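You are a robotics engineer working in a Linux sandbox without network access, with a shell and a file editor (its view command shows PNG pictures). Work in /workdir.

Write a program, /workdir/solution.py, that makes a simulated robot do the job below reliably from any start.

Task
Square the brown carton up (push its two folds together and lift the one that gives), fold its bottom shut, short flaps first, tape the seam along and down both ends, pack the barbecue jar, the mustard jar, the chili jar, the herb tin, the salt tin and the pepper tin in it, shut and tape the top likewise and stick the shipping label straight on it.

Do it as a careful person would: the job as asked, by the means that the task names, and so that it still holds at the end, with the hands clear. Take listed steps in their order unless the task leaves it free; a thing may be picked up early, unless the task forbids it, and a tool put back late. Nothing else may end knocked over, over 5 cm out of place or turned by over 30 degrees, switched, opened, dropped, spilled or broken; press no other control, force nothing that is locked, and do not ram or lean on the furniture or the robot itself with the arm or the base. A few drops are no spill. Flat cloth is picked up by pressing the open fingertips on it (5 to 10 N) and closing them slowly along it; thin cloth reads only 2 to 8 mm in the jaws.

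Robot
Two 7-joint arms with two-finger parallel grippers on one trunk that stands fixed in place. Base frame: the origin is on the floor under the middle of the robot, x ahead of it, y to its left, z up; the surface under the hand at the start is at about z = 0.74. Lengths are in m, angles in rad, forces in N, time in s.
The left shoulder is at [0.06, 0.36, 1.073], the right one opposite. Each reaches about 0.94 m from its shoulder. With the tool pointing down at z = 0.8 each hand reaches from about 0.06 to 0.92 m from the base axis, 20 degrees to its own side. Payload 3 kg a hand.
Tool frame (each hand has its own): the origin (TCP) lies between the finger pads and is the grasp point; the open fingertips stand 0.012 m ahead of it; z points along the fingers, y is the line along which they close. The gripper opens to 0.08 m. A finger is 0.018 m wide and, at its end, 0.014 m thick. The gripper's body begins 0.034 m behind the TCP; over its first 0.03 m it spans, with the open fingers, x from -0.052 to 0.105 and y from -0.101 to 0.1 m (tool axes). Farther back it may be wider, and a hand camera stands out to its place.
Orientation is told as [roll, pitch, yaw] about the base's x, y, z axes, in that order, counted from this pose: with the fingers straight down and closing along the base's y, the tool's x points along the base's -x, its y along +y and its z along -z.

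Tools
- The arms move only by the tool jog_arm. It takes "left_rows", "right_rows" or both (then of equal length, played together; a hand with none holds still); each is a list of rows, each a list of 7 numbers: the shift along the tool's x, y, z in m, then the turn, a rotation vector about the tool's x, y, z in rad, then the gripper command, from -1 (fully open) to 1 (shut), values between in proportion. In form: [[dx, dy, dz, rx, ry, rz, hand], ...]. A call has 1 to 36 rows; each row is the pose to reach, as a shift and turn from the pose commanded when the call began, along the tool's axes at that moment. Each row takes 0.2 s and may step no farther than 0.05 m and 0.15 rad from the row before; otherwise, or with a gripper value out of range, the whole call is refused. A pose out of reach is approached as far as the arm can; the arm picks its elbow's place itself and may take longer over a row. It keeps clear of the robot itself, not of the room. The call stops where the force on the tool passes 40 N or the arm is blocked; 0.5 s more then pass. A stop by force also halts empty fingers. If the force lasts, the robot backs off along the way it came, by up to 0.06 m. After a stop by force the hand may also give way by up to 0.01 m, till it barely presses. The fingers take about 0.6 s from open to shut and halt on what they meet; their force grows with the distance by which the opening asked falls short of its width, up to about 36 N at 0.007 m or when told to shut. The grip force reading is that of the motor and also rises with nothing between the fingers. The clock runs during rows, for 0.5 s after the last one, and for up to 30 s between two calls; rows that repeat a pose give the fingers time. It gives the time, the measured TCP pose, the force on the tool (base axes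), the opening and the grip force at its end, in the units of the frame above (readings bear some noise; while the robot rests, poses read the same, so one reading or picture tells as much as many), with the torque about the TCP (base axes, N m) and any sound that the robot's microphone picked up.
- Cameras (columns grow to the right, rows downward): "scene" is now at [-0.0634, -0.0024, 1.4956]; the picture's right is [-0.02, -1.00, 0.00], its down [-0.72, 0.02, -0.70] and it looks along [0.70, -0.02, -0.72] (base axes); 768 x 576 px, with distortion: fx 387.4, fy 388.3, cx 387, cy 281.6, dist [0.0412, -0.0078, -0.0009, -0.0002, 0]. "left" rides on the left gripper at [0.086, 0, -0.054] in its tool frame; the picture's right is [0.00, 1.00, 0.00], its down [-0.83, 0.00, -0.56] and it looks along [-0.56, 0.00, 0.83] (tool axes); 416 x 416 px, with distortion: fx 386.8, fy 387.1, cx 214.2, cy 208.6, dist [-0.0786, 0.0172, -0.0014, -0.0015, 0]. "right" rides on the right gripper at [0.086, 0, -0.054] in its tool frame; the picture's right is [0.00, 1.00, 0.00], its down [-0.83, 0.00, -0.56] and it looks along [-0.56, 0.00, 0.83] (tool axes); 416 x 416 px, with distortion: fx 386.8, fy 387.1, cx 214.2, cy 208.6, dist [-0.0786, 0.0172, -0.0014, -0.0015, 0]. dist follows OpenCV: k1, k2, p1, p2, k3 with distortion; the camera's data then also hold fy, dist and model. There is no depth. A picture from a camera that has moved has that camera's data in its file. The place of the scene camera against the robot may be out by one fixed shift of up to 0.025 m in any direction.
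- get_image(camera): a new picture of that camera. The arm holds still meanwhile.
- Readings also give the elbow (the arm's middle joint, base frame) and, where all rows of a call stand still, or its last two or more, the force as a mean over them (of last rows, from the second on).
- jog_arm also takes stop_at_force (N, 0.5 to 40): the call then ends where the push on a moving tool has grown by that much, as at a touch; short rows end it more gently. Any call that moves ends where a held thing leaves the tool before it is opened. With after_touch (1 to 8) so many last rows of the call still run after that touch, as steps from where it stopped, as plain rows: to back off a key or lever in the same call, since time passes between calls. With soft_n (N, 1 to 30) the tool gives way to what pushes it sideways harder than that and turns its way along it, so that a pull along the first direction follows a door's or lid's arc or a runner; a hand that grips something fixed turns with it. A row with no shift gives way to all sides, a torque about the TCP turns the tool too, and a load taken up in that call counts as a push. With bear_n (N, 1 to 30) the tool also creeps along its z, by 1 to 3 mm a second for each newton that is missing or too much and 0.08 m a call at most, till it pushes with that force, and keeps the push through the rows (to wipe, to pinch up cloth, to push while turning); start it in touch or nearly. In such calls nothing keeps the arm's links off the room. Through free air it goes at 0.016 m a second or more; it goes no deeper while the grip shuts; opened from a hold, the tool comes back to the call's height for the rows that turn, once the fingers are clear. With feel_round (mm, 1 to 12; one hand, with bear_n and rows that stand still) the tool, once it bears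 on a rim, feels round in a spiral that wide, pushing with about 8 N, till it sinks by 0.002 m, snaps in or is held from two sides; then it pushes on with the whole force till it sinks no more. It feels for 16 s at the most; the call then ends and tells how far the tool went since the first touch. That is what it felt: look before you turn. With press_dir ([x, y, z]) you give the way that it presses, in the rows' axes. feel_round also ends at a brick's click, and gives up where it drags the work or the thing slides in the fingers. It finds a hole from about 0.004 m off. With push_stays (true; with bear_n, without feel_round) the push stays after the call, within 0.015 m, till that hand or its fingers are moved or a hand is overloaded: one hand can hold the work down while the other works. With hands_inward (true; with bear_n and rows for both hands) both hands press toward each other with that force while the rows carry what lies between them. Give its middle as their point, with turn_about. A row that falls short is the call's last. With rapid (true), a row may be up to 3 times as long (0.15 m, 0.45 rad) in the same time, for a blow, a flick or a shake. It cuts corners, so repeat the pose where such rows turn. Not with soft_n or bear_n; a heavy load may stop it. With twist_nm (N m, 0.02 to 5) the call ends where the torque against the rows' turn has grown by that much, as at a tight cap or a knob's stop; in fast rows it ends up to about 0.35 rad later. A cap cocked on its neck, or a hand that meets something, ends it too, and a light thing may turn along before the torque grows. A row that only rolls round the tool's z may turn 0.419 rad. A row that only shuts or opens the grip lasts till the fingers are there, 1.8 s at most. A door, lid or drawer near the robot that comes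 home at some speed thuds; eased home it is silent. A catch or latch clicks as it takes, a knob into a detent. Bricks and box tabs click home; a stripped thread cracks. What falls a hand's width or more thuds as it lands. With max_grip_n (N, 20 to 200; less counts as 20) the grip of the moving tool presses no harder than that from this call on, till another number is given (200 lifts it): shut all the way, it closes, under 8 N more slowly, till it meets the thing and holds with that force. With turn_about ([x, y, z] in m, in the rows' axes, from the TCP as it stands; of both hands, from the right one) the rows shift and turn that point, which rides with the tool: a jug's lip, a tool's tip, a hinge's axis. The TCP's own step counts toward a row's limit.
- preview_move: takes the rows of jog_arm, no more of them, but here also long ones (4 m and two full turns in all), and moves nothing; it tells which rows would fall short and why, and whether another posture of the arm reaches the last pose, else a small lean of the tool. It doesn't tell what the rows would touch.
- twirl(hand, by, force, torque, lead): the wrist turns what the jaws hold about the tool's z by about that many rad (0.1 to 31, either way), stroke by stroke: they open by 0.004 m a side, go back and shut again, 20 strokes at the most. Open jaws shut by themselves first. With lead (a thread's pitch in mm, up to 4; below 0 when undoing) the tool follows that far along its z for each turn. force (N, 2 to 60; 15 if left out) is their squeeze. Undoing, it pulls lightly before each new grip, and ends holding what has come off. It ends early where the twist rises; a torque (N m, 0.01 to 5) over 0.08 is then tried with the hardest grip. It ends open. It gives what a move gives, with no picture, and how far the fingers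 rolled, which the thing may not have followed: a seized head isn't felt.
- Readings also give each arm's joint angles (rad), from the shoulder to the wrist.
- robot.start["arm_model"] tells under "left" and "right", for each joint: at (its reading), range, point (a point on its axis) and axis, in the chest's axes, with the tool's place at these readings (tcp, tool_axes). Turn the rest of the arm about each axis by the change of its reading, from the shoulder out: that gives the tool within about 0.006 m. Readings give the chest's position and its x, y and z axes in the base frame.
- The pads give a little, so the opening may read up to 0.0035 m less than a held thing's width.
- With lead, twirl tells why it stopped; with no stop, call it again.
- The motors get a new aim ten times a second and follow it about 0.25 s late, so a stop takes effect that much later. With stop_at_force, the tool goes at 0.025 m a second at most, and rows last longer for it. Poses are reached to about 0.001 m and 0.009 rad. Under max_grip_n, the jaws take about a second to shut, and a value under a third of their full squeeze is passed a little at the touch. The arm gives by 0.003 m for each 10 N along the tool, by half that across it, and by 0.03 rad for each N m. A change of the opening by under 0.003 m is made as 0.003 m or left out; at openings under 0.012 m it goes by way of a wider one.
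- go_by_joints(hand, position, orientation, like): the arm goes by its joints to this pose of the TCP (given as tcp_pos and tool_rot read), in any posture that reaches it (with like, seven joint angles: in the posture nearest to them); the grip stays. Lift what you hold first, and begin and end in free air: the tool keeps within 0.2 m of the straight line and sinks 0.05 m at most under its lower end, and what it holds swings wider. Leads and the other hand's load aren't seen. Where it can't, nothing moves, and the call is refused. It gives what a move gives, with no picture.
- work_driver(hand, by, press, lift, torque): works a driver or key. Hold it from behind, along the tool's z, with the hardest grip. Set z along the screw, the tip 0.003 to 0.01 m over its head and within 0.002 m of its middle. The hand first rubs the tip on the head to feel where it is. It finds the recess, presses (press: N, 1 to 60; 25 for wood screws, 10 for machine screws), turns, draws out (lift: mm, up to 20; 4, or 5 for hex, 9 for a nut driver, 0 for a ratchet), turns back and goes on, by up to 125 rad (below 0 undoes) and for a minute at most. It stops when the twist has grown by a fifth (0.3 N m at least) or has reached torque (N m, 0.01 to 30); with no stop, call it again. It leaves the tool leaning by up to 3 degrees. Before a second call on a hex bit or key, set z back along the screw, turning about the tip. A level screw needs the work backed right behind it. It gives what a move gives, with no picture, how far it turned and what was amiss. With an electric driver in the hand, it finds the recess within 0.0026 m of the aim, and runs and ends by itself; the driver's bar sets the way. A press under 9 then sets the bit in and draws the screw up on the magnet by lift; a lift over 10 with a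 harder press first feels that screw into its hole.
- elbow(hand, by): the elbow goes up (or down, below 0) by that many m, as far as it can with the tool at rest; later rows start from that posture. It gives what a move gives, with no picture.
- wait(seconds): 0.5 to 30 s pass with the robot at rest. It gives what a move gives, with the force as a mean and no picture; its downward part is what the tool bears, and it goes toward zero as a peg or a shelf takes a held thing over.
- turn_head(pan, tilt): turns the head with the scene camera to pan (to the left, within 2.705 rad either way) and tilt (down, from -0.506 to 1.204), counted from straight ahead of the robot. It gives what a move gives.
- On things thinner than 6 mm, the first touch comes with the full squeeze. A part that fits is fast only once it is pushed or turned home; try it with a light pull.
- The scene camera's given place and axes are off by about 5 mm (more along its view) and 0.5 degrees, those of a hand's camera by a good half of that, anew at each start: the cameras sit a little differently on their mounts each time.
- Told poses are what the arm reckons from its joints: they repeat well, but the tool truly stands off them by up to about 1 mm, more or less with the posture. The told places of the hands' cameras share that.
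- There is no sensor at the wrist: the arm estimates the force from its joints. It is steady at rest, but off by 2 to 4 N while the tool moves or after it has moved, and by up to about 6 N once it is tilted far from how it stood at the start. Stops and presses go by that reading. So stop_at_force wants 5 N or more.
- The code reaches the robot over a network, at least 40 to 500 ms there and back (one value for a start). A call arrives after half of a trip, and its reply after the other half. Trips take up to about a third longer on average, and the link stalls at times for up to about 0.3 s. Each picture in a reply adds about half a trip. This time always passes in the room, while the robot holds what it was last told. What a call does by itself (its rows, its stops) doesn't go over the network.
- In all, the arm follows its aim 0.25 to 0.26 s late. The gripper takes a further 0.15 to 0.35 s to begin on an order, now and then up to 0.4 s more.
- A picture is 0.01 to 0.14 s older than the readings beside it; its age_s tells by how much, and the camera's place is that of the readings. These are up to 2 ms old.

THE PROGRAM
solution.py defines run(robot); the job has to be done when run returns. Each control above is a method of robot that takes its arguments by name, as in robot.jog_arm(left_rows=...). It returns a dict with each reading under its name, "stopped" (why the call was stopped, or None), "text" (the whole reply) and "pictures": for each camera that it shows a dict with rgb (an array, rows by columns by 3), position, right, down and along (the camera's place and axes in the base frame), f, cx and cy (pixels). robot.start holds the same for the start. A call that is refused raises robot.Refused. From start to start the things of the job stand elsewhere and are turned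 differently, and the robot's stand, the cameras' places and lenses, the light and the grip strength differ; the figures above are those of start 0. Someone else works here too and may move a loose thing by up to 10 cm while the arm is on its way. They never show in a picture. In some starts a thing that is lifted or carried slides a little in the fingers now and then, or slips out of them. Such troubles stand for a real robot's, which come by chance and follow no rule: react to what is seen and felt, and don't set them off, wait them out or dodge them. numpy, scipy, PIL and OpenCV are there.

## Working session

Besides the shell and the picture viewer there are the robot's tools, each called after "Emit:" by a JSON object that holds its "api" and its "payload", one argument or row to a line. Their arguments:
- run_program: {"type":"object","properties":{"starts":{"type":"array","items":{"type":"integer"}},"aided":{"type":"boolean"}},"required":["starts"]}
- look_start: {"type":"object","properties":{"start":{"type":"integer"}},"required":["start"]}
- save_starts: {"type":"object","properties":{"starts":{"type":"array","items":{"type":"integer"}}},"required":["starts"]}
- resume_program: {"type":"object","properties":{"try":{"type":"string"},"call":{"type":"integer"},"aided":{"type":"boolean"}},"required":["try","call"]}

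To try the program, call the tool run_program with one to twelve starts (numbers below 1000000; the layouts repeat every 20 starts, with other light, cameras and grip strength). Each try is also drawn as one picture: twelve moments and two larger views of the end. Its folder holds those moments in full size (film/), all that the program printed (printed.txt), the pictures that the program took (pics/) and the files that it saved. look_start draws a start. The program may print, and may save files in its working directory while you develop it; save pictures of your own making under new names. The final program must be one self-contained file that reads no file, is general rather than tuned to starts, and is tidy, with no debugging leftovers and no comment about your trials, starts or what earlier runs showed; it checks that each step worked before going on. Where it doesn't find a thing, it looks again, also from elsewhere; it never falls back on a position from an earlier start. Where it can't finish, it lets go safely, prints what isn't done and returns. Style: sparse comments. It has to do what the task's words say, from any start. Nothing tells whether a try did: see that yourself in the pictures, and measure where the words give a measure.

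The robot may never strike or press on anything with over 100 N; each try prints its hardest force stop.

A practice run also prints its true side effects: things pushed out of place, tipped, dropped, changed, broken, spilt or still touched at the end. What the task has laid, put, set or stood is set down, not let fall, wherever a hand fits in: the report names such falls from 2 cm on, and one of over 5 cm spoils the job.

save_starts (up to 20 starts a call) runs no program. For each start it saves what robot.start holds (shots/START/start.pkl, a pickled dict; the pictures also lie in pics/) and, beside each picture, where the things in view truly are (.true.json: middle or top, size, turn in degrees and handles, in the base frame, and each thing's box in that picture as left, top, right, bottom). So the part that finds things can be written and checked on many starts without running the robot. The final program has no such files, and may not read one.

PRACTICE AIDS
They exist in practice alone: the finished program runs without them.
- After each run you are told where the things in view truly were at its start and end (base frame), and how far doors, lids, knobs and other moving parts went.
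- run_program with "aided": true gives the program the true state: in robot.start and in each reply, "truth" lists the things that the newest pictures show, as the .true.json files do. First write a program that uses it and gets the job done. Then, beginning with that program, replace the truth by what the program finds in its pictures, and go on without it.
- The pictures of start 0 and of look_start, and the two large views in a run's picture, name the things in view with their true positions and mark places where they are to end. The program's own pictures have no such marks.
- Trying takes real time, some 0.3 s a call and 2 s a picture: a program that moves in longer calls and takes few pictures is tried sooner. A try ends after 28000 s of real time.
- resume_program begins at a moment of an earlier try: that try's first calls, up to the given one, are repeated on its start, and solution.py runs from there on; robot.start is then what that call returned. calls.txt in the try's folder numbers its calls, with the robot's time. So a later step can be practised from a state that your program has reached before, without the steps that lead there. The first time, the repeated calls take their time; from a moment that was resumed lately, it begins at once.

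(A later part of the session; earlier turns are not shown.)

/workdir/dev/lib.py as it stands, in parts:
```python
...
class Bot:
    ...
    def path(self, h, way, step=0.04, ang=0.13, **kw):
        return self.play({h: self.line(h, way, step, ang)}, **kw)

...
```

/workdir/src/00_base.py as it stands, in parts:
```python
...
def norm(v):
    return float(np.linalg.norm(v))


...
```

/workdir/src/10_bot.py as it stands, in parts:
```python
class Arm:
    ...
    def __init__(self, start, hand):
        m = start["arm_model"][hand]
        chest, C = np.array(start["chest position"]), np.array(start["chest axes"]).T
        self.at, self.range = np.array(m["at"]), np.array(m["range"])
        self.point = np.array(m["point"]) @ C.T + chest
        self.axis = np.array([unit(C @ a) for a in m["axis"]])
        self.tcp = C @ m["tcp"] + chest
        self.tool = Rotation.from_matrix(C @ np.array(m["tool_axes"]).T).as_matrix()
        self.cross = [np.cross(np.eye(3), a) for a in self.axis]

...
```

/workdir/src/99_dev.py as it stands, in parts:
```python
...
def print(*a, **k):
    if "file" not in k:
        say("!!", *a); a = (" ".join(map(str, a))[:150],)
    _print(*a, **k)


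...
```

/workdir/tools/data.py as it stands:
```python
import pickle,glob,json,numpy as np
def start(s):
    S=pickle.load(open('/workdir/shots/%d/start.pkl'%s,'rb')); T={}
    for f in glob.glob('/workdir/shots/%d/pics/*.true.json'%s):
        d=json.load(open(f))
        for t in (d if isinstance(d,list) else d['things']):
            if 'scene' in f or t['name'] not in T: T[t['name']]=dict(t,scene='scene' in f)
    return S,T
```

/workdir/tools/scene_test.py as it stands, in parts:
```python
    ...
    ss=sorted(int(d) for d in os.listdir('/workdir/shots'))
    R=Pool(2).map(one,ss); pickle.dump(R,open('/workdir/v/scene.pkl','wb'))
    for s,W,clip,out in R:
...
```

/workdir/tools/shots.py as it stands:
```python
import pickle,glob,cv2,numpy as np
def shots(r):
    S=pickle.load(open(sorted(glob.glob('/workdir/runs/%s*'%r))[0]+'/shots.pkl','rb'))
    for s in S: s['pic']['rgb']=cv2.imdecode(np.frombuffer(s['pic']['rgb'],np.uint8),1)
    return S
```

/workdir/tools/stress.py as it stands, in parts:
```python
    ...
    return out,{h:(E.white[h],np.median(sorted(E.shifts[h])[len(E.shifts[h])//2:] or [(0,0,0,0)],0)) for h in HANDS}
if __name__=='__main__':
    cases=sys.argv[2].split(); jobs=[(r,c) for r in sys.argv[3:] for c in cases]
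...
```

```bash
cd /workdir && cat src/40_job.py
```

```text
class Job:
    """Every step looks first and can be taken up again after a trouble."""

    HOVER = TABLE + 0.22
    LEANS = range(-25, 26, 5)

    def __init__(self, robot):
        self.bot = Bot(robot)
        self.eyes = Eyes(self.bot)
        self.shoulder = {h: arm.point[1, :2] for h, arm in self.bot.arm.items()}
        self.items, self.packed = {}, []
        self.table = self.leaflet = self.flat = self.site = self.box = self.gun = self.gun_home = self.label = None
        self.held = self.in_doubt = None
        self.has_label = self.gun_astray = False
        self.misses = 0

    def steps(self):
        return [("find the things", self.find_things),
                ("clear the work place", self.clear_site),
                ("square the carton up", self.square),
                ("stand the carton on its head", self.stand_up),
                ("turn the carton to the work place", self.line_up),
                ("fold the bottom shut", self.shut),
                ("tape the bottom", self.tape),
                ("put the tape gun back", self.tidy_gun),
                ("turn the carton upright", self.flip),
                ("open the top flaps", self.open_top),
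                *(("pack the " + name, partial(self.pack, name)) for name in ITEMS),
                ("fold the top shut", self.shut),
                ("tape the top", self.tape),
                ("put the tape gun back again", self.tidy_gun),
                ("stick the label on", self.stick_label),
                ("take the hands away", self.park)]

    def tried(self, name, action):
        try:
            action()
            return True
        except (Trouble, self.bot.robot.Refused, ValueError) as trouble:
            print("%s: %s" % (name, trouble))
            return False

    def attempt(self, name, step):
        for _ in range(8):
            if self.tried(name, step):
                return True
            if not any(self.tried("let go", self.let_go) for _ in range(3)):
                break
        return False

    def let_go(self):
        """Puts down what the hands hold and lifts them clear."""
        bot = self.bot
        bot.wait(0.5)
        bot.sync(*HANDS)
        if self.held and bot.width("left") > 0.04:
            p, R = self.held
            bot.rise(p[2] + 0.18, ["left"])
            bot.travel((p + Z * 0.18, R))
            self.set_down(p, R)
        elif self.held:
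            self.items[self.in_doubt] = bot.p["left"][:2]
        self.held = None
        carried = self.gun_home and bot.w["right"] == SHUT
        armed = carried and bot.width("right") > 0.014 and not self.gun_astray
        if carried and not armed:
            self.gun = Place(*bot.p["right"][:2], self.gun.heading)
        self.gun_astray = self.gun_home and not armed
        hands = ["left"] if armed else HANDS
        bot.grip(**{h: min(bot.width(h) + 0.02, OPEN) for h in (["left"] if self.has_label else hands)}, max_grip_n=200)
        bot.shift(**{h: (Z - bot.R[h][:, 2]) * 0.03 for h in hands}, step=0.02, may_stop=True)
        bot.rise(TABLE + 0.33, hands, may_stop=True)
        for h in hands:
            if bot.arm[h].margin(bot.joints(h)) < 0.05:
                bot.repose(h, *parked(h))
        if armed:
            self.lift_gun()
            self.park(["left"])
            self.return_gun()

    # Finding things

    def park(self, hands=HANDS):
        self.bot.rise(1.06, hands, may_stop=True)
        self.bot.travel(**{h: parked(h) for h in hands})

    def seek(self, what, guess, stand, cameras, see, close=0.04):
        """Looks from a stand over the thing till it is where it was expected; else from higher up, then with the head."""
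        for _ in range(4):
            stand(guess)
            found = see(self.eyes.look(*cameras), guess)
            if found and found.gap(guess) < close:
                return found
            if not found:
                self.bot.shift(**{h: Z * 0.12 for h in cameras}, may_stop=True)
                found = see(self.eyes.look(*cameras), guess)
            if not found:
                self.park(cameras)
                found = see(self.eyes.look("scene"), guess)
            guess = found or guess
        raise Trouble("can't find " + what)

    def survey(self, what, see):
        """With the head, turned another way each time that it sees nothing; then with each hand from above."""
        for pan, tilt in ((0, 0.85), (0.3, 0.95), (-0.3, 0.95)):
            self.bot.call("turn_head", pan=pan, tilt=tilt)
            found = see(self.eyes.look("scene"))
            if found:
                return found
        self.bot.call("turn_head", pan=0, tilt=0.85)
        for hand, y in product(HANDS, (0.36, 0.1, 0.62)):
            self.bot.travel(**{hand: (vec(0.32, 0, 1.13) + OUTWARD[hand] * y, down())})
            found = see(self.eyes.look(hand))
            self.park([hand])
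            if found:
                return found
        raise Trouble("can't find " + what)

    def find_things(self):
        eyes = self.eyes
        self.park()
        self.flat = self.survey("the carton", lambda views: eyes.flat(views, Place(0.52, 0)))
        self.find_flat()
        self.park()
        views = [eyes.gauged_scene(self.flat)]

        def find(what, see):
            return see(views) or self.survey(what, see)

        table = self.table = find("the table", lambda v: eyes.table(v, Place(self.flat.x - 0.2, self.flat.y - 0.05)))
        self.gun = find("the tape gun", lambda v: eyes.gun(v, Place(*table.at(0.25, -0.3)[:2]), 0.3))
        self.leaflet = find("the leaflet", lambda v: eyes.leaflet(v, Place(*table.at(0.5)[:2])))
        self.label = find("the label", lambda v: eyes.label(v, Place(*self.gun.at(0.03, -0.19)[:2]), reach=0.2))
        self.items = {name: find("the " + name, lambda v: eyes.item(v, name, self.item_spots())).xy for name in ITEMS}

        x = float(np.clip(min(max(table.x + 0.16, 0.52), self.leaflet.x - 0.21), 0.478, 0.57))
        y = float(np.clip(self.flat.y, np.interp(x, [0.478, 0.51, 0.54, 0.57], [0.008, -0.045, -0.06, -0.03]), 0.02))
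        self.site = Place(x, y, np.interp(x, [0.478, 0.5, 0.57], [37.7, 34.5, 23 - 50 * y]))  # where both arms reach every side

    def find_flat(self):
        def stand(flat):
            self.bot.rise(1.0)
            self.bot.travel(*((vec(flat.x - 0.15, flat.y + s * 0.14, 1.07), down(), OPEN) for s in (1, -1)))

        self.flat = self.seek("the flat carton", self.flat, stand, HANDS, self.eyes.flat, 0.06)

    def stand_over(self, box, lateral=0.165, up=0.216):
        if box.heading > 60:
            box, up = Place(box.x, box.y, 0, box.top), up + 0.06
        self.bot.rise(box.at(z=up - 0.1)[2])
        self.bot.travel(*((box.at(0, s * lateral, up), axes(-Z, s * box.side), OPEN) for s in (1, -1)))

    def stand_beside(self, box, hand="right"):
        out = box.side * OUTWARD[hand][1]
        self.bot.rise(box.at(z=0.1)[2], [hand])
        self.bot.travel(**{hand: (box.at(z=0.2) + out * 0.27, axes(-Z * cos(12) - out * sin(12), out), OPEN)})

    def find_tube(self):
        self.box = self.seek("the squared carton", self.box, partial(self.stand_over, lateral=0.2, up=0.36), HANDS, self.eyes.tube)

    def find_box(self, flaps=None, hand=None):
        box = Place(*self.box.key(), self.box.top, self.box.flaps if flaps is None else flaps)
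        stand, cameras = (partial(self.stand_beside, hand=hand), [hand]) if hand else (self.stand_over, HANDS)
        self.box = self.seek("the carton", box, stand, cameras, self.eyes.box)

    def find_gun(self):
        def stand(gun):
            self.bot.rise(self.HOVER, ["right"])
            self.bot.travel(right=(gun.at(-0.02, 0, 0.25), down(gun.heading), 0.06))

        self.gun = self.seek("the tape gun", self.gun, stand, ["right"], self.eyes.gun)

    def find_dropped_gun(self):
        def stand(gun):
            self.bot.rise(TABLE + 0.36, ["right"])
            self.bot.travel(right=(vec(max(gun.x - 0.17, 0.34), gun.y, TABLE + 0.36), down(), 0.06))

        self.gun = self.seek("the tape gun", self.gun, stand, ["right"], self.eyes.dropped_gun)

    def find_label(self):
        def stand(label):
            self.bot.rise(self.HOVER, ["right"])
            self.bot.travel(right=(label.at(-0.04, 0, FEEDER + 0.18), down(label.heading), 0.06))

        self.label = self.seek("the label", self.label, stand, ["right"], self.eyes.label)

    def item_spots(self):
        spots = self.table.world(lattice(np.arange(0, TABLE_DEPTH, 0.005), np.arange(-0.3, TABLE_HALF, 0.005), [0]))[:, :2]
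        return spots[self.gun.local(spots)[1] > 0.1]

    def find_item(self, name, leans):
        """Also notes where its neighbours are."""
        spots, self.in_doubt = self.item_spots(), name

        def see(views, _):
            for other in set(self.items) - {name, *self.packed}:
                found = self.eyes.item(views, other, spots[np.linalg.norm(spots - self.items[other], axis=1) < 0.13])
                if found and views[0].on_hand:
                    self.items[other] = found.xy
            return self.eyes.item(views, name, spots)

        self.items[name] = self.seek("the " + name, Place(*self.items[name]), lambda place: self.hover(name, place.xy, leans),
                                     ["left"], see).xy

    def find_fallen_item(self, name):
        spots = self.item_spots()
        if self.box:
            spots = spots[np.any(np.abs(self.box.local(spots)) > [[HALF_L], [HALF_W]], axis=0)]
        item = self.seek("the " + name, Place(*self.items[name]), lambda place: self.hover(name, place.xy + self.site.side[:2] * 0.03, [0]),
                         ["left"], lambda views, _: self.eyes.fallen_item(views, name, spots))
        self.items[name] = item.xy
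        return item

    # Jars and tins

    def drag_path(self):
        """The flat carton goes clear of the gun first, then straight and level with the work place."""
        y = max(self.flat.y, self.gun.at(0.071, 0.03)[1] + 0.054 + FOLD + 0.07)
        keys = [self.flat.key(), (self.flat.x, y, self.flat.heading), (self.site.x, y, 0)]
        return [self.flat] + [Place(*k) for k in blend(keys, (0.012, 0.012, 3))]

    def in_the_way(self, p, spare=0.0):
        """Whether an item at p (or at each of them) would be hit by the carton or by a hand that works on it."""
        s, l = self.site.local(p)
        hit = (np.hypot(s, l) < 0.275 + spare) | ((abs(s) < 0.08 + spare) & (abs(l) < 0.35 + spare))
        if self.box is None:
            for flat in self.drag_path():
                s, l = flat.local(p)
                hit |= np.hypot(np.maximum(abs(s) - 0.134, 0), np.maximum(abs(l) - FOLD, 0)) < 0.042 + spare
            hit |= (abs(s) < 0.14 + spare) & (abs(l) < FOLD + 0.10 + spare)
            hit |= (abs(s) < 0.06 + spare) & (abs(l) < FOLD + 0.175 + spare)
        return hit

    def others(self, name):
        return np.array([p for n, p in self.items.items() if n != name and n not in self.packed]).reshape(-1, 2)

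    def free_spot(self, name, wanted=0.1):
        spots = self.table.world(lattice(np.arange(0.06, TABLE_DEPTH - 0.1, 0.01), np.arange(0, TABLE_HALF - 0.06, 0.01), [0]))[:, :2]
        reach = np.linalg.norm(spots - self.shoulder["left"], axis=1)
        s, l = self.leaflet.local(spots)
        spots = spots[(reach > 0.35) & (reach < 0.74) & ((s < -0.07) | (l > 0.29)) & ~self.in_the_way(spots, 0.012)]
        room = np.linalg.norm(spots[:, None] - self.others(name), axis=2).min(axis=1, initial=1.0)
        if not (room > 0.08).any():
            raise Trouble("no room to set the %s aside" % name)
        cost = np.linalg.norm(spots - self.items[name], axis=1) + 5 * np.maximum(wanted - room, 0) + (room <= 0.08)
        return spots[np.argmin(cost)]

    def grasp_point(self, name, p):
        return np.r_[p, TABLE + ITEMS[name] - GRASP_DEPTH]

    def room(self, points, carton=(0.2, 0.165), name=None):
        """How far the points keep from the things on the table, but for the named one; carton holds its half sizes."""
        z = points[..., 2] - TABLE
        s, l = self.leaflet.local(points)
        gaps = [np.maximum(0.577 * z - s, abs(l) - 0.21) - 0.012]
        s, l = self.label.local(points)
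        gaps.append(np.max([abs(s - 0.026) - 0.06, abs(l) - 0.06, z - FEEDER], axis=0))
        if self.box:
            s, l = self.box.local(points)
            gaps.append(np.maximum(abs(s) - carton[0], abs(l) - carton[1]))
        for other in set(self.items) - {name, *self.packed}:
            aside = np.linalg.norm(points[..., :2] - self.items[other], axis=-1) - 0.026
            gaps.append(np.hypot(np.maximum(aside, 0), np.maximum(z - ITEMS[other], 0)))
        return np.min(gaps)

    def grasp(self, name, p, leans, like=-50):
        """How much room the hand lacks at an item at p, and the yaw and lean at which it lacks least."""
        shoulder = self.shoulder["left"]

        def lack(yaw, lean):
            R = down(yaw) @ turn(Y, -lean)
            reach = norm(p - 0.21 * R[:2, 2] - shoulder)
            room = self.room(self.grasp_point(name, p) + HAND_POINTS @ R.T, name=name)
            return max(0.008 - room, 0) + max(0.325 - reach, reach - 0.78, 0)

        options = [(lack(yaw, lean), yaw, lean) for yaw in bearing(p - shoulder) + np.arange(-170, 81, 10) for lean in leans]
        return min(options, key=lambda o: 2e4 * o[0] + abs(o[1] - like) + 5 * abs(o[2]))

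    def hover(self, name, p, leans):
        _, yaw, lean = self.grasp(name, p, leans)
        self.bot.rise(self.HOVER, ["left"])
        self.bot.travel((np.r_[p, self.HOVER], down(yaw) @ turn(Y, -lean), 0.076))
        return yaw, lean

    def pick(self, name, leans):
        bot = self.bot
        yaw, lean = self.hover(name, self.items[name], leans)
        p = self.grasp_point(name, self.items[name])
        bot.go(p + Z * 0.04)
        if not self.eyes.item(self.eyes.look("left"), name, lattice(about(p[0], 0.008, 0.002), about(p[1], 0.008, 0.002))):
            raise Trouble("the %s has moved" % name)
        self.take(name, p, 0.056)
        return yaw, lean

    def take(self, name, p, widest):
        bot = self.bot
        bot.go(p, stop_at_force=10)
        bot.clasp("left", name, 0.043, widest)
        self.held = p, bot.R["left"]

    def set_down(self, p, R):
        """Lowers what the left hand holds till it stands, and lets go."""
        bot = self.bot
        bot.go((p + Z * 0.018, R), step=0.03)
        bot.go(p - Z * 0.003, step=0.003, stop_at_force=6, may_stop=True)
        bot.grip(max(bot.width("left"), 0.049) + 0.009)
        self.held = None
        bot.go([bot.p["left"] + Z * 0.02 - R[:, 1] * R[2, 1] * 0.02, np.r_[p[:2] - R[:2, 2] * 0.03, self.HOVER]])

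    def set_aside(self, name):
        self.find_item(name, self.LEANS)
        spot = self.free_spot(name)
        yaw, lean = self.pick(name, self.LEANS)
        start = self.bot.p["left"]
        R = down(self.grasp(name, spot, [lean], yaw)[1]) @ turn(Y, -lean)
< truncated lines 318-598 >
...     holder = [holding(box, deg) for deg in np.linspace(50, 93, 12)]
            bot.travel(raised(holder[0], 0.06), raised(outside[1], 0.07))
            bot.go(raised(holder[0], 0.015), outside[1], step=0.025)
            bot.go(holder, step=0.008)
            bot.go(right=arcs[1], step=0.015)
            bot.go([moved(holder[-1], Z * 0.075 + box.side * 0.015), raised(outside[0], 0.08), outside[0]])
        else:
            bot.travel(*(raised(pose, 0.08) for pose in outside))
            bot.go(outside[0], outside[1:] + arcs[1], step=0.015)
        bot.go(arcs[0], step=0.015)
        bot.wait(25)
        bot.go(*(closing(hinge, 90, 20) for hinge in pair))

    def expect(self, state, what):
        self.find_box(state)
        if np.any(abs(self.box.flaps - state) > (18, 18, 35, 35)):
            raise Trouble("the flaps aren't " + what)

    def shut(self):
        self.find_box((*self.box.flaps[:2], *np.minimum(self.box.flaps[2:], TUCKED[2:])))
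        if self.box.flaps[1] < 26:
            if max(self.box.flaps[:2]) > -42:
                self.flare("long")
                self.expect((*FLARED[:2], *self.box.flaps[2:]), "out of the way")
            if min(self.box.flaps[2:]) < 30:
                self.fold_short()
                self.expect(TUCKED, "tucked in")
        if min(self.box.flaps[:2]) < 26:
            self.fold_long()
            self.expect(FOLDED, "folded")

    def open_top(self):
        self.find_box()
        if max(self.box.flaps[:2]) > -42:
            self.flare("long")
            self.expect((*FLARED[:2], *self.box.flaps[2:]), "open")
        self.flare("short")
        self.expect(OPENED, "open")

    # Tape

    def grip_gun(self, height, lean):
        bot = self.bot
        bot.go(right=(*on_gun(self.gun, 0.074, lean), 0.048))
        bot.go(right=self.gun.at(z=height), stop_at_force=15)
        bot.clasp("right", "tape gun", 0.014, 0.028)
        self.gun_home = self.gun_home or self.gun

    def slide_gun(self, to):
        """Moves the gun over the table by the top of its handle, where the hand passes over the label feeder."""
        bot, height = self.bot, FEEDER - 0.03
        self.grip_gun(height, 0)
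        bot.go(right=on_gun(to, height, 0), step=0.008, angle=0.06)
        bot.grip(right=0.048)
        self.gun = to

    def feeder_overlap(self, gun):
        s, l = gun.local(self.label.world(lattice(about(0.026, 0.06, 0.01), about(0, 0.06, 0.01), [0])))
        return max(0.0, 0.11 + l[abs(s) < 0.045].max(initial=-1.0))

    def take_gun(self):
        self.find_label()
        self.find_gun()
        aside = self.feeder_overlap(self.gun)
        if aside:
            self.slide_gun(Place(*self.gun.at(0, aside)[:2], self.gun.heading))
            self.find_gun()
        self.grip_gun(GUN_MID, GUN_LEAN)
        self.bot.go(right=self.gun.at(z=self.box.top + 0.13), step=0.03)

    def lift_gun(self):
        """Off whichever face of the carton the roller is at."""
        bot, box = self.bot, self.box
        R = bot.R["right"] @ turn(Y, GUN_LEAN)
        roller = bot.p["right"] + R @ ROLLER
        (s, l), z = box.local(roller), roller[2] - box.at()[2]
        if abs(l) < HALF_W and z < 0.06:
            rise = max(math.degrees(math.asin(min(R[2, 0], 1))), 52)
            s, z = (s, z + 0.015) if z > 0 else (0.15 if s > 0 else -0.16, z)
            bot.go(right=[gun_pose(box, s, z, rise), moved(gun_pose(box, s, 0.06, rise), -box.side * 0.05)], step=0.025)
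        bot.rise(box.at(z=0.1)[2], ["right"])

    def return_gun(self):
        bot, home = self.bot, self.gun_home
        self.lift_gun()
        gun = self.gun = Place(*home.at(0, self.feeder_overlap(home))[:2], home.heading)
        bot.travel(right=on_gun(gun, self.box.top + 0.1))
        bot.go(right=gun.at(z=GUN_MID + 0.018))
        bot.go(right=gun.at(z=GUN_MID - 0.002), step=0.003, stop_at_force=8, may_stop=True)
        bot.grip(right=0.048)
        bot.go(right=gun.at(z=0.074))
        if gun.gap(home) > 0.015:
            self.slide_gun(home)

    def gun_room(self, points):
        return self.room(points, (HALF_L + CARD, HALF_W + CARD))

    def plan_fetch(self):
        """How far to drag a dropped gun till it can be lifted by the handle's end and carried home, and the hand's yaw there."""
        gun, shoulder = self.gun, self.shoulder["right"]
        outline = gun.world(GUN_POINTS * (1, cos(gun.roll), 1))
        share = np.linspace(0, 1, 10)[:, None]

        def lack(by, yaw):
            tail = gun.at(GUN_TAIL, 0, 0.026) + by
            reach = norm(tail[:2] - shoulder)
            wrist = ring(*(tail[:2] + (shoulder - tail[:2]) * 0.07 / reach), TABLE + 0.22, 0.13)
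            return np.maximum([min(self.gun_room(outline), 0.01) - self.gun_room(outline + share[..., None] * by),
                               0.01 - self.gun_room(np.vstack([tail + HAND_POINTS @ down(yaw).T, wrist])),
                               0.1 - self.gun_room(tail + share * (self.gun_home.at(0.1) - tail) + Z * 0.2),
                               0.08 - self.table.local(gun.at(0.07) + by)[0], reach - 0.74, 0.35 - reach,
                               abs(wrapped(yaw - bearing(tail[:2] - shoulder) - 57)) / 1000 - 0.145], 0).sum()

        options = [(by, gun.heading + k) for by in lattice(about(0, 0.3, 0.03), about(0, 0.3, 0.03), [0]) for k in (0, 180)]
        by, yaw = min(options, key=lambda o: 100 * lack(*o) + norm(o[0]))
        if lack(by, yaw) > 0.02:
            raise Trouble("the tape gun lies out of reach")
        return by, yaw

    def touch_gun(self, top, force):
        bot = self.bot
        yaws = [yaw for yaw in range(-70, 181, 10) if self.gun.roll != 270 or abs(sin(yaw - self.gun.heading)) < 0.5]  # clear of the roller
        yaw = max(yaws, key=lambda yaw: min(self.gun_room(top + HAND_POINTS @ down(yaw).T), 0.03) - abs(yaw) / 1e4)
        bot.travel(right=(np.r_[top[:2], TABLE + 0.3], down(yaw), 0.01))
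        bot.go(right=top + Z * 0.025)
        bot.go(right=top, step=0.004, stop_at_force=6, may_stop=True)
        bot.bear("right", force)

    def drag_gun(self, by):
        self.touch_gun(self.gun.at(0.068, 0, 0.056), 12)
        self.bot.shift(right=by, step=0.012, bear_n=12)
        self.gun = Place(*(self.gun.at() + by)[:2], self.gun.heading)

    def tip_gun(self):
        """Rolls a gun that stands on an edge over by the rim of its roll, to the side where there is room."""
        bot, gun = self.bot, self.gun
        side = max((1, -1), key=lambda s: min(self.gun_room(gun.world(lattice((0, 0.064, 0.13), [0.14 * s], [0.03]))), 0))
        self.touch_gun(gun.at(0.064, 0.02 * side, 0.111), 7)
        bot.go(right=[bot.p["right"] + (gun.side * side * sin(a) + Z * (cos(a) - 1)) * 0.111 for a in range(4, 45, 4)], bear_n=7)

    def hang_gun(self, yaw):
        """Lifted by the handle's end, the gun swings down between the pads; it is then laid on its proper side."""
        bot, gun = self.bot, self.gun
        home = Place(*self.gun_home.at(0, self.feeder_overlap(self.gun_home))[:2], self.gun_home.heading)
        bot.travel(right=(gun.at(GUN_TAIL, 0, 0.27), down(yaw), 0.05))
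        bot.go(right=gun.at(GUN_TAIL, 0, 0.06))
        bot.go(right=gun.at(GUN_TAIL, 0, 0.02 if gun.roll else GUN_MID), stop_at_force=15)
        bot.clasp("right", "tape gun", 0.014, 0.046, max_grip_n=20)
        bot.go(right=gun.at(GUN_TAIL, 0, 0.38), step=0.015)
        R = down(yaw + home.heading - gun.heading + gun.roll)
        bot.travel(right=(home.at(0.1, 0, 0.38), R))
        bot.go(right=(home.at(0.1, 0, 0.31), turn(home.side, -40) @ R), angle=0.06)
        bot.go(right=home.at(0.1, 0, 0.25), step=0.005, stop_at_force=5, may_stop=True)
        first = math.degrees(math.asin(min((bot.p["right"][2] - TABLE) / GUN_SPAN, 0.99)))
        head = home.at(0.1 + GUN_SPAN * cos(first))
        bot.go(right=[(head + GUN_SPAN * (Z * sin(up) - home.d * cos(up)), turn(home.side, -40 * up / first) @ R)
                      for up in np.linspace(first, 6, 24)] + [(home.at(GUN_TAIL, 0, GUN_MID), R)], step=0.015)
        bot.grip(right=0.05, max_grip_n=200)
        self.gun = home

    def recover_gun(self):
        """Brings back a gun that has tumbled out of the hand."""
        if self.gun_astray:
            self.find_box()
            self.park(["left"])
            for _ in range(6):
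                self.find_dropped_gun()
                gun, home = self.gun, self.gun_home
                askew = abs(wrapped(gun.heading - home.heading)) > 35
                if not (gun.roll or askew or gun.gap(home) > 0.1 or self.feeder_overlap(gun) > 0.05):
                    self.gun, self.gun_astray = Place(gun.x, gun.y, wrapped(gun.heading)), False
                    return
                if gun.roll % 180:
                    self.tip_gun()
                    continue
                by, yaw = self.plan_fetch()
                if by.any():
                    self.drag_gun(by)
                else:
                    self.hang_gun(yaw)
            raise Trouble("the tape gun doesn't come back")

    def tidy_gun(self):
        def astray():
            self.find_gun()
            return self.gun.gap(self.gun_home) > 0.025 or abs(self.gun.heading - self.gun_home.heading) > 12

        self.recover_gun()
        if self.gun_home and astray():
            self.take_gun()
            self.return_gun()
            if astray():
                raise Trouble("it isn't in its place")
        self.gun_home = None

    def press_seam(self):
        """Two fingers bring both long flaps down, closing with their arc so that they don't shove the box."""
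        bot, box = self.bot, self.box
        rest = min(*box.flaps[:2], 80)
        r = float(np.clip((HALF_W + CARD * cos(rest) - 0.038) / sin(rest), 0.055, 0.072))
        arc = [(box.at(-0.07, 0, TIP + r * cos(deg) + CARD * (sin(deg) - 1)), axes(-Z, -box.d),
                2 * (HALF_W - r * sin(deg) + CARD * cos(deg))) for deg in np.linspace(rest, 93, 16)]
        bot.travel(raised(arc[0], 0.06))
        bot.go(raised(arc[0], 0.012), step=0.02)
        bot.go(arc[0], step=0.005)
        bot.play({"left": [(p, R, w) for (p, R, _), (_, _, w) in zip(arc, arc[1:] + arc[-1:])]})
        bot.bear("left", 16, stays=True)

    def hold_box(self):
        """Beside the seam, out of the gun's way."""
        bot, box = self.bot, self.box
        pose = fingers(box.at(0, 0.06, 0.005), -box.side, 35, 0.075)
        bot.go([bot.p["left"] + Z * 0.03, moved(pose, Z * 0.06 + box.side * 0.05)])
        bot.go(raised(pose, 0.016), step=0.012)
        bot.go(pose, step=0.004)
        bot.bear("left", 20, stays=True)

    def is_taped(self):
        """Along the seam and down both ends."""
        self.find_box()
        bot, box = self.bot, self.box
        if min(box.flaps) < 68:
            return False
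        bot.travel(*((box.at(s * 0.2, 0, 0.13), axes(-Z, s * box.d)) for s in (1, -1)))
        parts = lattice(np.arange(0, 0.116, 0.005), [0], [0]), lattice([HALF_L + CARD], [0], about(-0.026, 0.016, 0.004))
        return all(self.eyes.taped(view, box, part * (s, 1, 1)) > 0.8 for view, s in zip(self.eyes.look(*HANDS), (1, -1)) for part in parts)

    def tape(self):
        bot = self.bot
        self.recover_gun()
        if self.is_taped():
            return
        self.reseat()
        self.stand_beside(self.box)
        self.press_seam()
        self.find_box(CLOSED, "right")
        self.take_gun()
        strip = TapeRun(bot, self.box)
        strip.start()
        self.hold_box()
        strip.along()
        strip.finish()
        self.lift_gun()
        bot.shift(left=Z * 0.1 + self.box.side * 0.05)
        self.return_gun()
        if not self.is_taped():
            raise Trouble("the tape doesn't cover the seam and both ends")

    # Label

    def take_label(self):
        bot = self.bot
        self.find_label()
        label = self.label
        edge = label_pose(label.at(0.007 - LABEL_L / 2, 0, FEEDER + 0.011), label.heading, 42, 0.04)
        bot.travel(right=moved(edge, Z * 0.08 - label.d * 0.04))
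        bot.go(right=[moved(edge, -label.d * 0.04)] * 2 + [edge], step=0.015)
        bot.go(right=[(None, None, w) for w in (0.03, 0.02, 0.01, SHUT, SHUT)])
        bot.go(right=[edge[0] + Z * z - label.d * back for z, back in ((0.02, 0.005), (0.06, 0.01), (0.12, 0.02))], step=0.01)
        view = self.eyes.view("right")
        if np.mean(view.read("dark", label.world(lattice(about(0.02, 0.03, 0.005), both(0.02), [FEEDER]))) < 0.3) > 0.6:
            raise Trouble("it stayed on the feeder")
        self.has_label = True
        bot.travel(right=label_pose(edge[0] + Z * 0.24, label.heading + 20, 90, SHUT))

    def lay_label(self):
        """Its far end first; the left hand pins that while the right one slides off the near end."""
        bot = self.bot
        self.find_box(hand="left")
        box = self.box
        far = box.at(LABEL_L / 2 + 0.008, -0.04)

        def laying(up, pitch, r=0.112):
            return label_pose(far + r * (Z * sin(up) - box.d * cos(up)) - Z * 0.001, box.heading, pitch, SHUT)

        pin = fingers(far - box.d * 0.02 + Z * 0.003, -box.d, 15)
        aside = moved(pin, Z * 0.1 + box.d * 0.08 + box.side * 0.12)
        bot.travel(right=raised(laying(66, 90), 0.12))
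        bot.settle("right", -0.3, 1)
        bot.travel(aside)
        bot.go(right=raised(laying(66, 56), 0.02))
        bot.go(right=[laying(66, 56), laying(45, 56), laying(25, 56, 0.109)], step=0.008)
        bot.go(raised(pin, 0.015))
        bot.go(pin, step=0.005)
        bot.bear("left", 10, stays=True)
        bot.grip(right=0.012)
        self.has_label = False
        bot.shift(right=-box.d * 0.025, step=0.003)
        bot.shift(right=Z * 0.03 - box.d * 0.025, may_stop=True)
        bot.go([raised(pin, 0.015), aside])
        bot.go(right=raised(laying(66, 90), 0.12)[:2])
        self.park(["right"])

    def label_on_box(self):
        self.find_box()
        box = self.box
        label = self.eyes.label(self.eyes.look(*HANDS), Place(*box.at(0, -0.04)[:2], box.heading), UPRIGHT, 0.06)
        return label if label and np.all(np.abs(box.local(label.xy)) < (HALF_L, HALF_W)) else None

    def press_label(self, label):
        dabs = []
        for s in about(0, 0.045, 0.015)[::-1]:
            pose = fingers(label.at(s, 0, UPRIGHT), -label.d, 0, 0.025)
            dabs += [raised(pose, z) for z in (0.008, -0.003, -0.003, 0.008)]
        self.bot.travel(raised(dabs[0], 0.08), parked("right"))
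        self.bot.go(raised(dabs[0], 0.01))
        self.bot.go(dabs, step=0.004)

    def stick_label(self):
        if not self.has_label and not self.label_on_box():
            self.take_label()
        if self.has_label:
            self.lay_label()
        self.press_label(Place(*self.box.at(0, -0.04)[:2], self.box.heading))
        label = self.label_on_box()
        if not label or abs(label.heading - self.box.heading) > 6:
            raise Trouble("it doesn't lie straight on the carton")
```

```bash
cd /workdir && ls runs/106_start151/film && ls runs/106_start151/pics | grep png | tr '\n' ' ' && tail -70 runs/106_start151/calls.txt | cut -c1-110 | head -80; cat tools/vis.py | head -40; cat tools/ends.py
```

```text
00_0s.png
01_42s.png
02_80s.png
03_130s.png
04_183s.png
05_329s.png
06_484s.png
07_701s.png
08_821s.png
09_1012s.png
10_1189s.png
11_1417s.png
000_left.png 000_right.png 000_scene.png 007_scene.png 013_left.png 014_right.png 022_scene.png 027_left.png 032_left.png 044_left.png 049_left.png 062_left.png 067_left.png 080_left.png 085_left.png 098_left.png 103_left.png 117_left.png 118_right.png 132_left.png 133_right.png 156_left.png 157_right.png 161_left.png 162_right.png 178_left.png 179_right.png 183_left.png 184_right.png 197_left.png 198_right.png 202_left.png 203_right.png 213_left.png 214_right.png 231_left.png 232_right.png 249_left.png 250_right.png 254_left.png 255_right.png 271_right.png 277_right.png 280_right.png 289_right.png 346_left.png 347_right.png 351_left.png 352_right.png 357_right.png 361_left.png 362_right.png 379_left.png 380_right.png 385_left.png 386_right.png 395_left.png 396_right.png 407_left.png 408_right.png 415_left.png 419_left.png 424_right.png 433_left.png 440_left.png 444_left.png 449_right.png 457_left.png 465_left.png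 468_left.png 472_left.png 482_left.png 486_left.png 492_right.png 501_left.png 509_left.png 513_left.png 518_right.png 528_left.png 535_left.png 539_left.png 544_right.png 553_left.png 560_left.png 564_left.png 569_right.png 577_left.png 581_left.png 582_right.png 596_left.png 597_right.png 615_left.png 616_right.png 620_left.png 621_right.png 636_right.png 640_right.png 643_right.png 652_right.png 701_left.png 702_right.png 709_left.png 710_right.png 715_right.png 718_left.png 719_right.png 720_left.png 721_right.png 725_right.png 731_right.png 737_left.png 774_left.png 775_right.png 776_left.png 777_right.png 652 1280.2 s get_image
653 1281.7 s jog_arm
654 1284.3 s jog_arm
655 1285.9 s go_by_joints
656 1287.0 s jog_arm
657 1287.4 s get_image
658 1291.7 s jog_arm
659 1293.0 s jog_arm
660 1293.4 s get_image
661 1293.9 s get_image
662 1294.6 s get_image
663 1295.2 s get_image
664 1296.7 s jog_arm
665 1301.2 s jog_arm
666 1302.3 s jog_arm
667 1302.6 s get_image
668 1306.6 s jog_arm
669 1307.7 s jog_arm
670 1310.6 s jog_arm
671 1312.8 s jog_arm
672 1316.6 s jog_arm
673 1317.0 s get_image
674 1320.1 s jog_arm
675 1321.1 s jog_arm
676 1322.7 s jog_arm
677 1323.8 s jog_arm
678 1324.2 s get_image
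679 1327.7 s jog_arm
680 1329.5 s go_by_joints
681 1331.3 s go_by_joints
682 1332.6 s jog_arm
683 1334.1 s go_by_joints
684 1335.6 s go_by_joints
685 1337.0 s jog_arm
686 1340.3 s jog_arm
687 1342.3 s go_by_joints
688 1344.0 s jog_arm
689 1345.8 s jog_arm
690 1349.5 s jog_arm
691 1351.5 s jog_arm
692 1353.2 s jog_arm
693 1354.9 s jog_arm
694 1356.6 s jog_arm
695 1359.3 s jog_arm
696 1360.4 s jog_arm
697 1362.4 s jog_arm
698 1364.8 s jog_arm
699 1366.4 s jog_arm
700 1369.5 s jog_arm
701 1371.5 s go_by_joints
702 1373.3 s go_by_joints
703 1374.4 s jog_arm
704 1376.9 s jog_arm
705 1378.7 s jog_arm
706 1380.0 s jog_arm
707 1388.1 s jog_arm
708 1396.2 s jog_arm
709 1397.9 s jog_arm
710 1399.5 s jog_arm
711 1403.7 s jog_arm
712 1405.5 s go_by_joints
713 1406.5 s jog_arm
714 1406.9 s get_image
715 1407.5 s get_image
716 1408.2 s get_image
717 1408.7 s get_image
718 1410.0 s jog_arm
719 1414.1 s jog_arm
720 1416.1 s go_by_joints
721 1417.2 s jog_arm
"""offline helpers: the program's namespace and true models"""
import sys,glob,pickle; sys.path.insert(0,'/workdir/tools')
from shots import *
from data import start
from PIL import Image
exec(''.join(open(f).read() for f in sorted(glob.glob('/workdir/src/[0-9]*.py')) if 'dev' not in f and '90_' not in f))
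np.set_printoptions(precision=3,suppress=True,linewidth=200)
def T(s): return {t['name']:t for t in s['truth'] or []}
def grid(ims,n=5,size=312,out='v/a.png'):
    ims=[cv2.resize(i,(size,int(size*i.shape[0]/i.shape[1])),interpolation=cv2.INTER_AREA) for i in ims]
    ims+=[np.zeros_like(ims[0])]*(-len(ims)%n)
    Image.fromarray(np.vstack([np.hstack(ims[k:k+n]) for k in range(0,len(ims),n)])).save('/workdir/'+out)
from functools import partial
FING=lattice(both(.012),(-.001,.03),(-.03,.013))
def pose(g,h):
    rd=g['read']; return np.array(rd[h+'_tcp_pos']),Rotation.from_euler("xyz", rd[h+"_tool_rot"]).as_matrix()@TOOL_DOWN,rd[h+'_grip_width']
def calib(S):
    W={};SH={h:[] for h in HANDS}
    for g in S:
        h=g['cam']; W.setdefault(h,whiteness(g['pic']['rgb']))
        if h!='scene' and pose(g,h)[2]>0.074:
            v=View(g['pic'],W[h],np.zeros(3)); parts=finger_shape(*pose(g,h),PAD_OUTLINE)
            q,sh=fit([v],'dark',lambda *t:[p-np.array(t)@v.axes for p in parts],(0,0,0),(.004,.004,.006)); SH[h].append([*q,sh])
    return W,{h:np.array(a) for h,a in SH.items()}
def draw(v,P,col='card, tape'):
    im=(np.clip(v.rgb*200,0,255)).astype(np.uint8); im[...,2]=np.maximum(im[...,2]*.6,v.layer(col)*160); im[v.seen==0]//=2
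    mix,n=v.outline(P)
    for p in mix@v.project(np.vstack(P)): cv2.circle(im,tuple(int(a) for a in p.round()),1,(0,255,0),-1)
    return im
RUNS=['053_start0','053_start4','053_start6','053_start9','047_start11']
def groups(r):
    S=shots(r); W,SH=calib(S); C={h:np.median(a[a[:,3]>=np.median(a[:,3]),:3],0) for h,a in SH.items()}; k=0
    while k<len(S):
        s=S[k]; grp=[s]
        if k+1<len(S) and S[k+1].get('what')==s.get('what') and S[k+1]['call']==s['call']+1: grp.append(S[k+1])
        k+=len(grp); t={}
        for g in grp: t.update(T(g))
        if s['cam']=='scene' or 'what' not in s: continue
        yield s,t,[View(g['pic'],W[g['cam']],C[g['cam']],finger_shape(*pose(g,g['cam']),FING)) for g in grp]
def views_of(S,calls):
"""ends.py RUN: per start the four pictures of the tape's ends (bottom, top) and the last look at the label"""
import sys; sys.path.insert(0,'/workdir/tools')
from vis import *
ims=[]
for r in sys.argv[1:]:
    S=shots(r); t=[s for s in S if s.get('what')=='tails']
    b=[s for s in t if 'bottom' in s['step']][-2:]; u=[s for s in t if 'top' in s['step']][-2:]
    ims+=[s['pic']['rgb'] for s in b+u+S[-1:]]
grid(ims,5,300)
```

View /workdir/runs/106_start152/film.png

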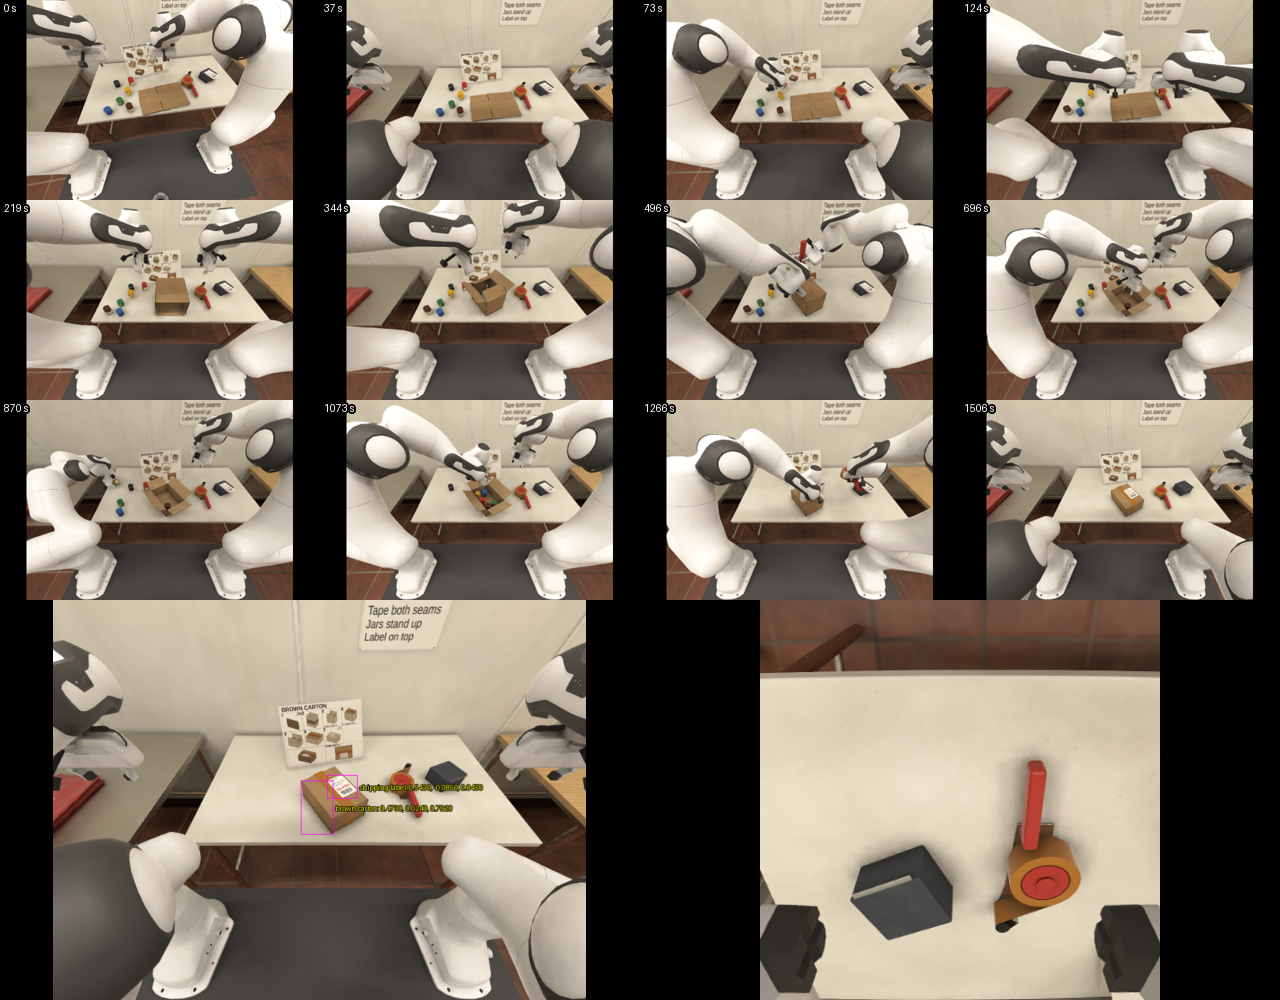

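```bash
cd /workdir && cat > tools/endsf.py <<'E'
"""endsf.py OUT RUN...: from the saved pictures alone: tape ends (bottom, top), packed carton, label"""
import sys,glob,json,os,re,numpy as np,cv2
from PIL import Image
def load(r):
    S=[]
    for f in sorted(glob.glob('/workdir/runs/%s/pics/*.png'%r),key=lambda f:int(os.path.basename(f).split('_')[0])):
        n,c=os.path.basename(f)[:-4].split('_')[:2]; j=json.load(open(f[:-4]+'.json'))
        S.append(dict(n=int(n),cam=c,f=f,j=j))
    return S
def row(r):
    S=load(r); pairs=[(a,b) for a,b in zip(S,S[1:]) if a['cam']=='left' and b['cam']=='right' and b['n']==a['n']+1]
    tails=[p for p in pairs if all(abs(s['j']['position'][2]-1.03)<0.02 for s in p) and np.linalg.norm(np.subtract(p[0]['j']['position'],p[1]['j']['position']))>0.5]
    return S,pairs,tails
if __name__=='__main__':
    out=sys.argv[1]; rows=[]
    for r in sys.argv[2:]:
        S,pairs,tails=row(r)
        print(r,[p[0]['n'] for p in tails])
        half=S[-1]['n']*0.7
        b=[p for p in tails if p[0]['n']<half][-1]; t=tails[-1]
        # last pair before the top is shut that follows single pictures of the left hand
        idx=[k for k,p in enumerate(pairs) if b[0]['n']<p[0]['n']<t[0]['n']]
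        k=max(idx,key=lambda k:pairs[k][0]['n']-pairs[k-1][0]['n'])
        ims=[np.array(Image.open(s['f']).convert('RGB')) for s in (*b,pairs[k][0],*t,S[-1])]
        ims=[cv2.resize(i,(260,260),interpolation=cv2.INTER_AREA) for i in ims]
        cv2.putText(ims[0],r[-3:],(4,20),0,0.7,(0,0,255),2)
        rows.append(np.hstack(ims))
    Image.fromarray(np.vstack(rows)).save('/workdir/v/'+out)
E
cat runs/106_start151/pics/351_left.json | head -c 600; echo; python3 tools/endsf.py e106a.png 106_start15{1,2,3,4} && python3 tools/endsf.py e106b.png 106_start15{5,6,7,8} && python3 tools/endsf.py e106c.png 106_start159 106_start16{0,1,2}
```

```text
{"position": [0.7051, 0.1821, 1.1142], "right": [0.6096, -0.7927, -0.0042], "down": [-0.6546, -0.5064, 0.5613], "along": [-0.447, -0.3393, -0.8276], "f": 386.8, "cx": 214.2, "cy": 208.6, "fy": 387.1, "dist": [-0.0786, 0.0172, -0.0014, -0.0015, 0], "model": "radial", "age_s": 0.035}
106_start151 [709]Traceback (most recent call last):
  File "/workdir/tools/endsf.py", line 20, in <module>
    b=[p for p in tails if p[0]['n']<half][-1]; t=tails[-1]
      ~~~~~~~~~~~~~~~~~~~~~~~~~~~~~~~~~~~~^^^^
IndexError: list index out of range
```

```bash
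cd /workdir && python3 - <<'E'
import sys; sys.path.insert(0,'tools')
from endsf import *
S,pairs,t=row('106_start151')
for a,b in pairs: print(a['n'],a['j']['position'][2],round(np.linalg.norm(np.subtract(a['j']['position'],b['j']['position'])),3),end=' | ')
E
```

```text
13 1.1244 0.281 | 117 1.1231 0.281 | 132 1.1239 0.281 | 156 1.1545 0.573 | 161 1.1543 0.574 | 178 1.2607 0.504 | 183 1.26 0.505 | 197 1.1999 0.503 | 202 1.2001 0.502 | 213 1.2003 0.502 | 231 1.2003 0.503 | 249 1.1999 0.502 | 254 1.1998 0.502 | 346 1.2 0.503 | 351 1.1142 0.573 | 361 1.1996 0.504 | 379 1.1162 0.503 | 385 1.116 0.503 | 395 1.1149 0.502 | 407 1.1156 0.503 | 581 1.1157 0.503 | 596 1.1159 0.503 | 615 1.115 0.502 | 620 1.1153 0.503 | 701 1.1156 0.505 | 709 1.0295 0.573 | 718 1.1152 0.503 | 720 1.1152 0.503 | 774 1.1156 0.503 | 776 1.1156 0.503 | 
```

```bash
cd /workdir && sed -i "s/if all(abs(s\['j'\]\['position'\]\[2\]-1.03)<0.02 for s in p) and np.linalg.norm(np.subtract(p\[0\]\['j'\]\['position'\],p\[1\]\['j'\]\['position'\]))>0.5\]/if p[0]['j']['position'][2]<1.135 and abs(np.linalg.norm(np.subtract(p[0]['j']['position'],p[1]['j']['position']))-0.573)<0.01]/" tools/endsf.py && python3 tools/endsf.py e106a.png 106_start15{1,2,3,4} && python3 tools/endsf.py e106b.png 106_start15{5,6,7,8} && python3 tools/endsf.py e106c.png 106_start159 106_start16{0,1,2}
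```

```text
106_start151 [351, 709]
106_start152 [307, 762]
106_start153 [321, 650]
106_start154 [319, 639]
106_start155 [340, 778]
106_start156 [315, 650]
106_start157 [354, 692]
106_start158 [320, 646]
106_start159 [306, 670]
106_start160 [306, 662]
106_start161 [312, 649]
106_start162 [329, 655]
```

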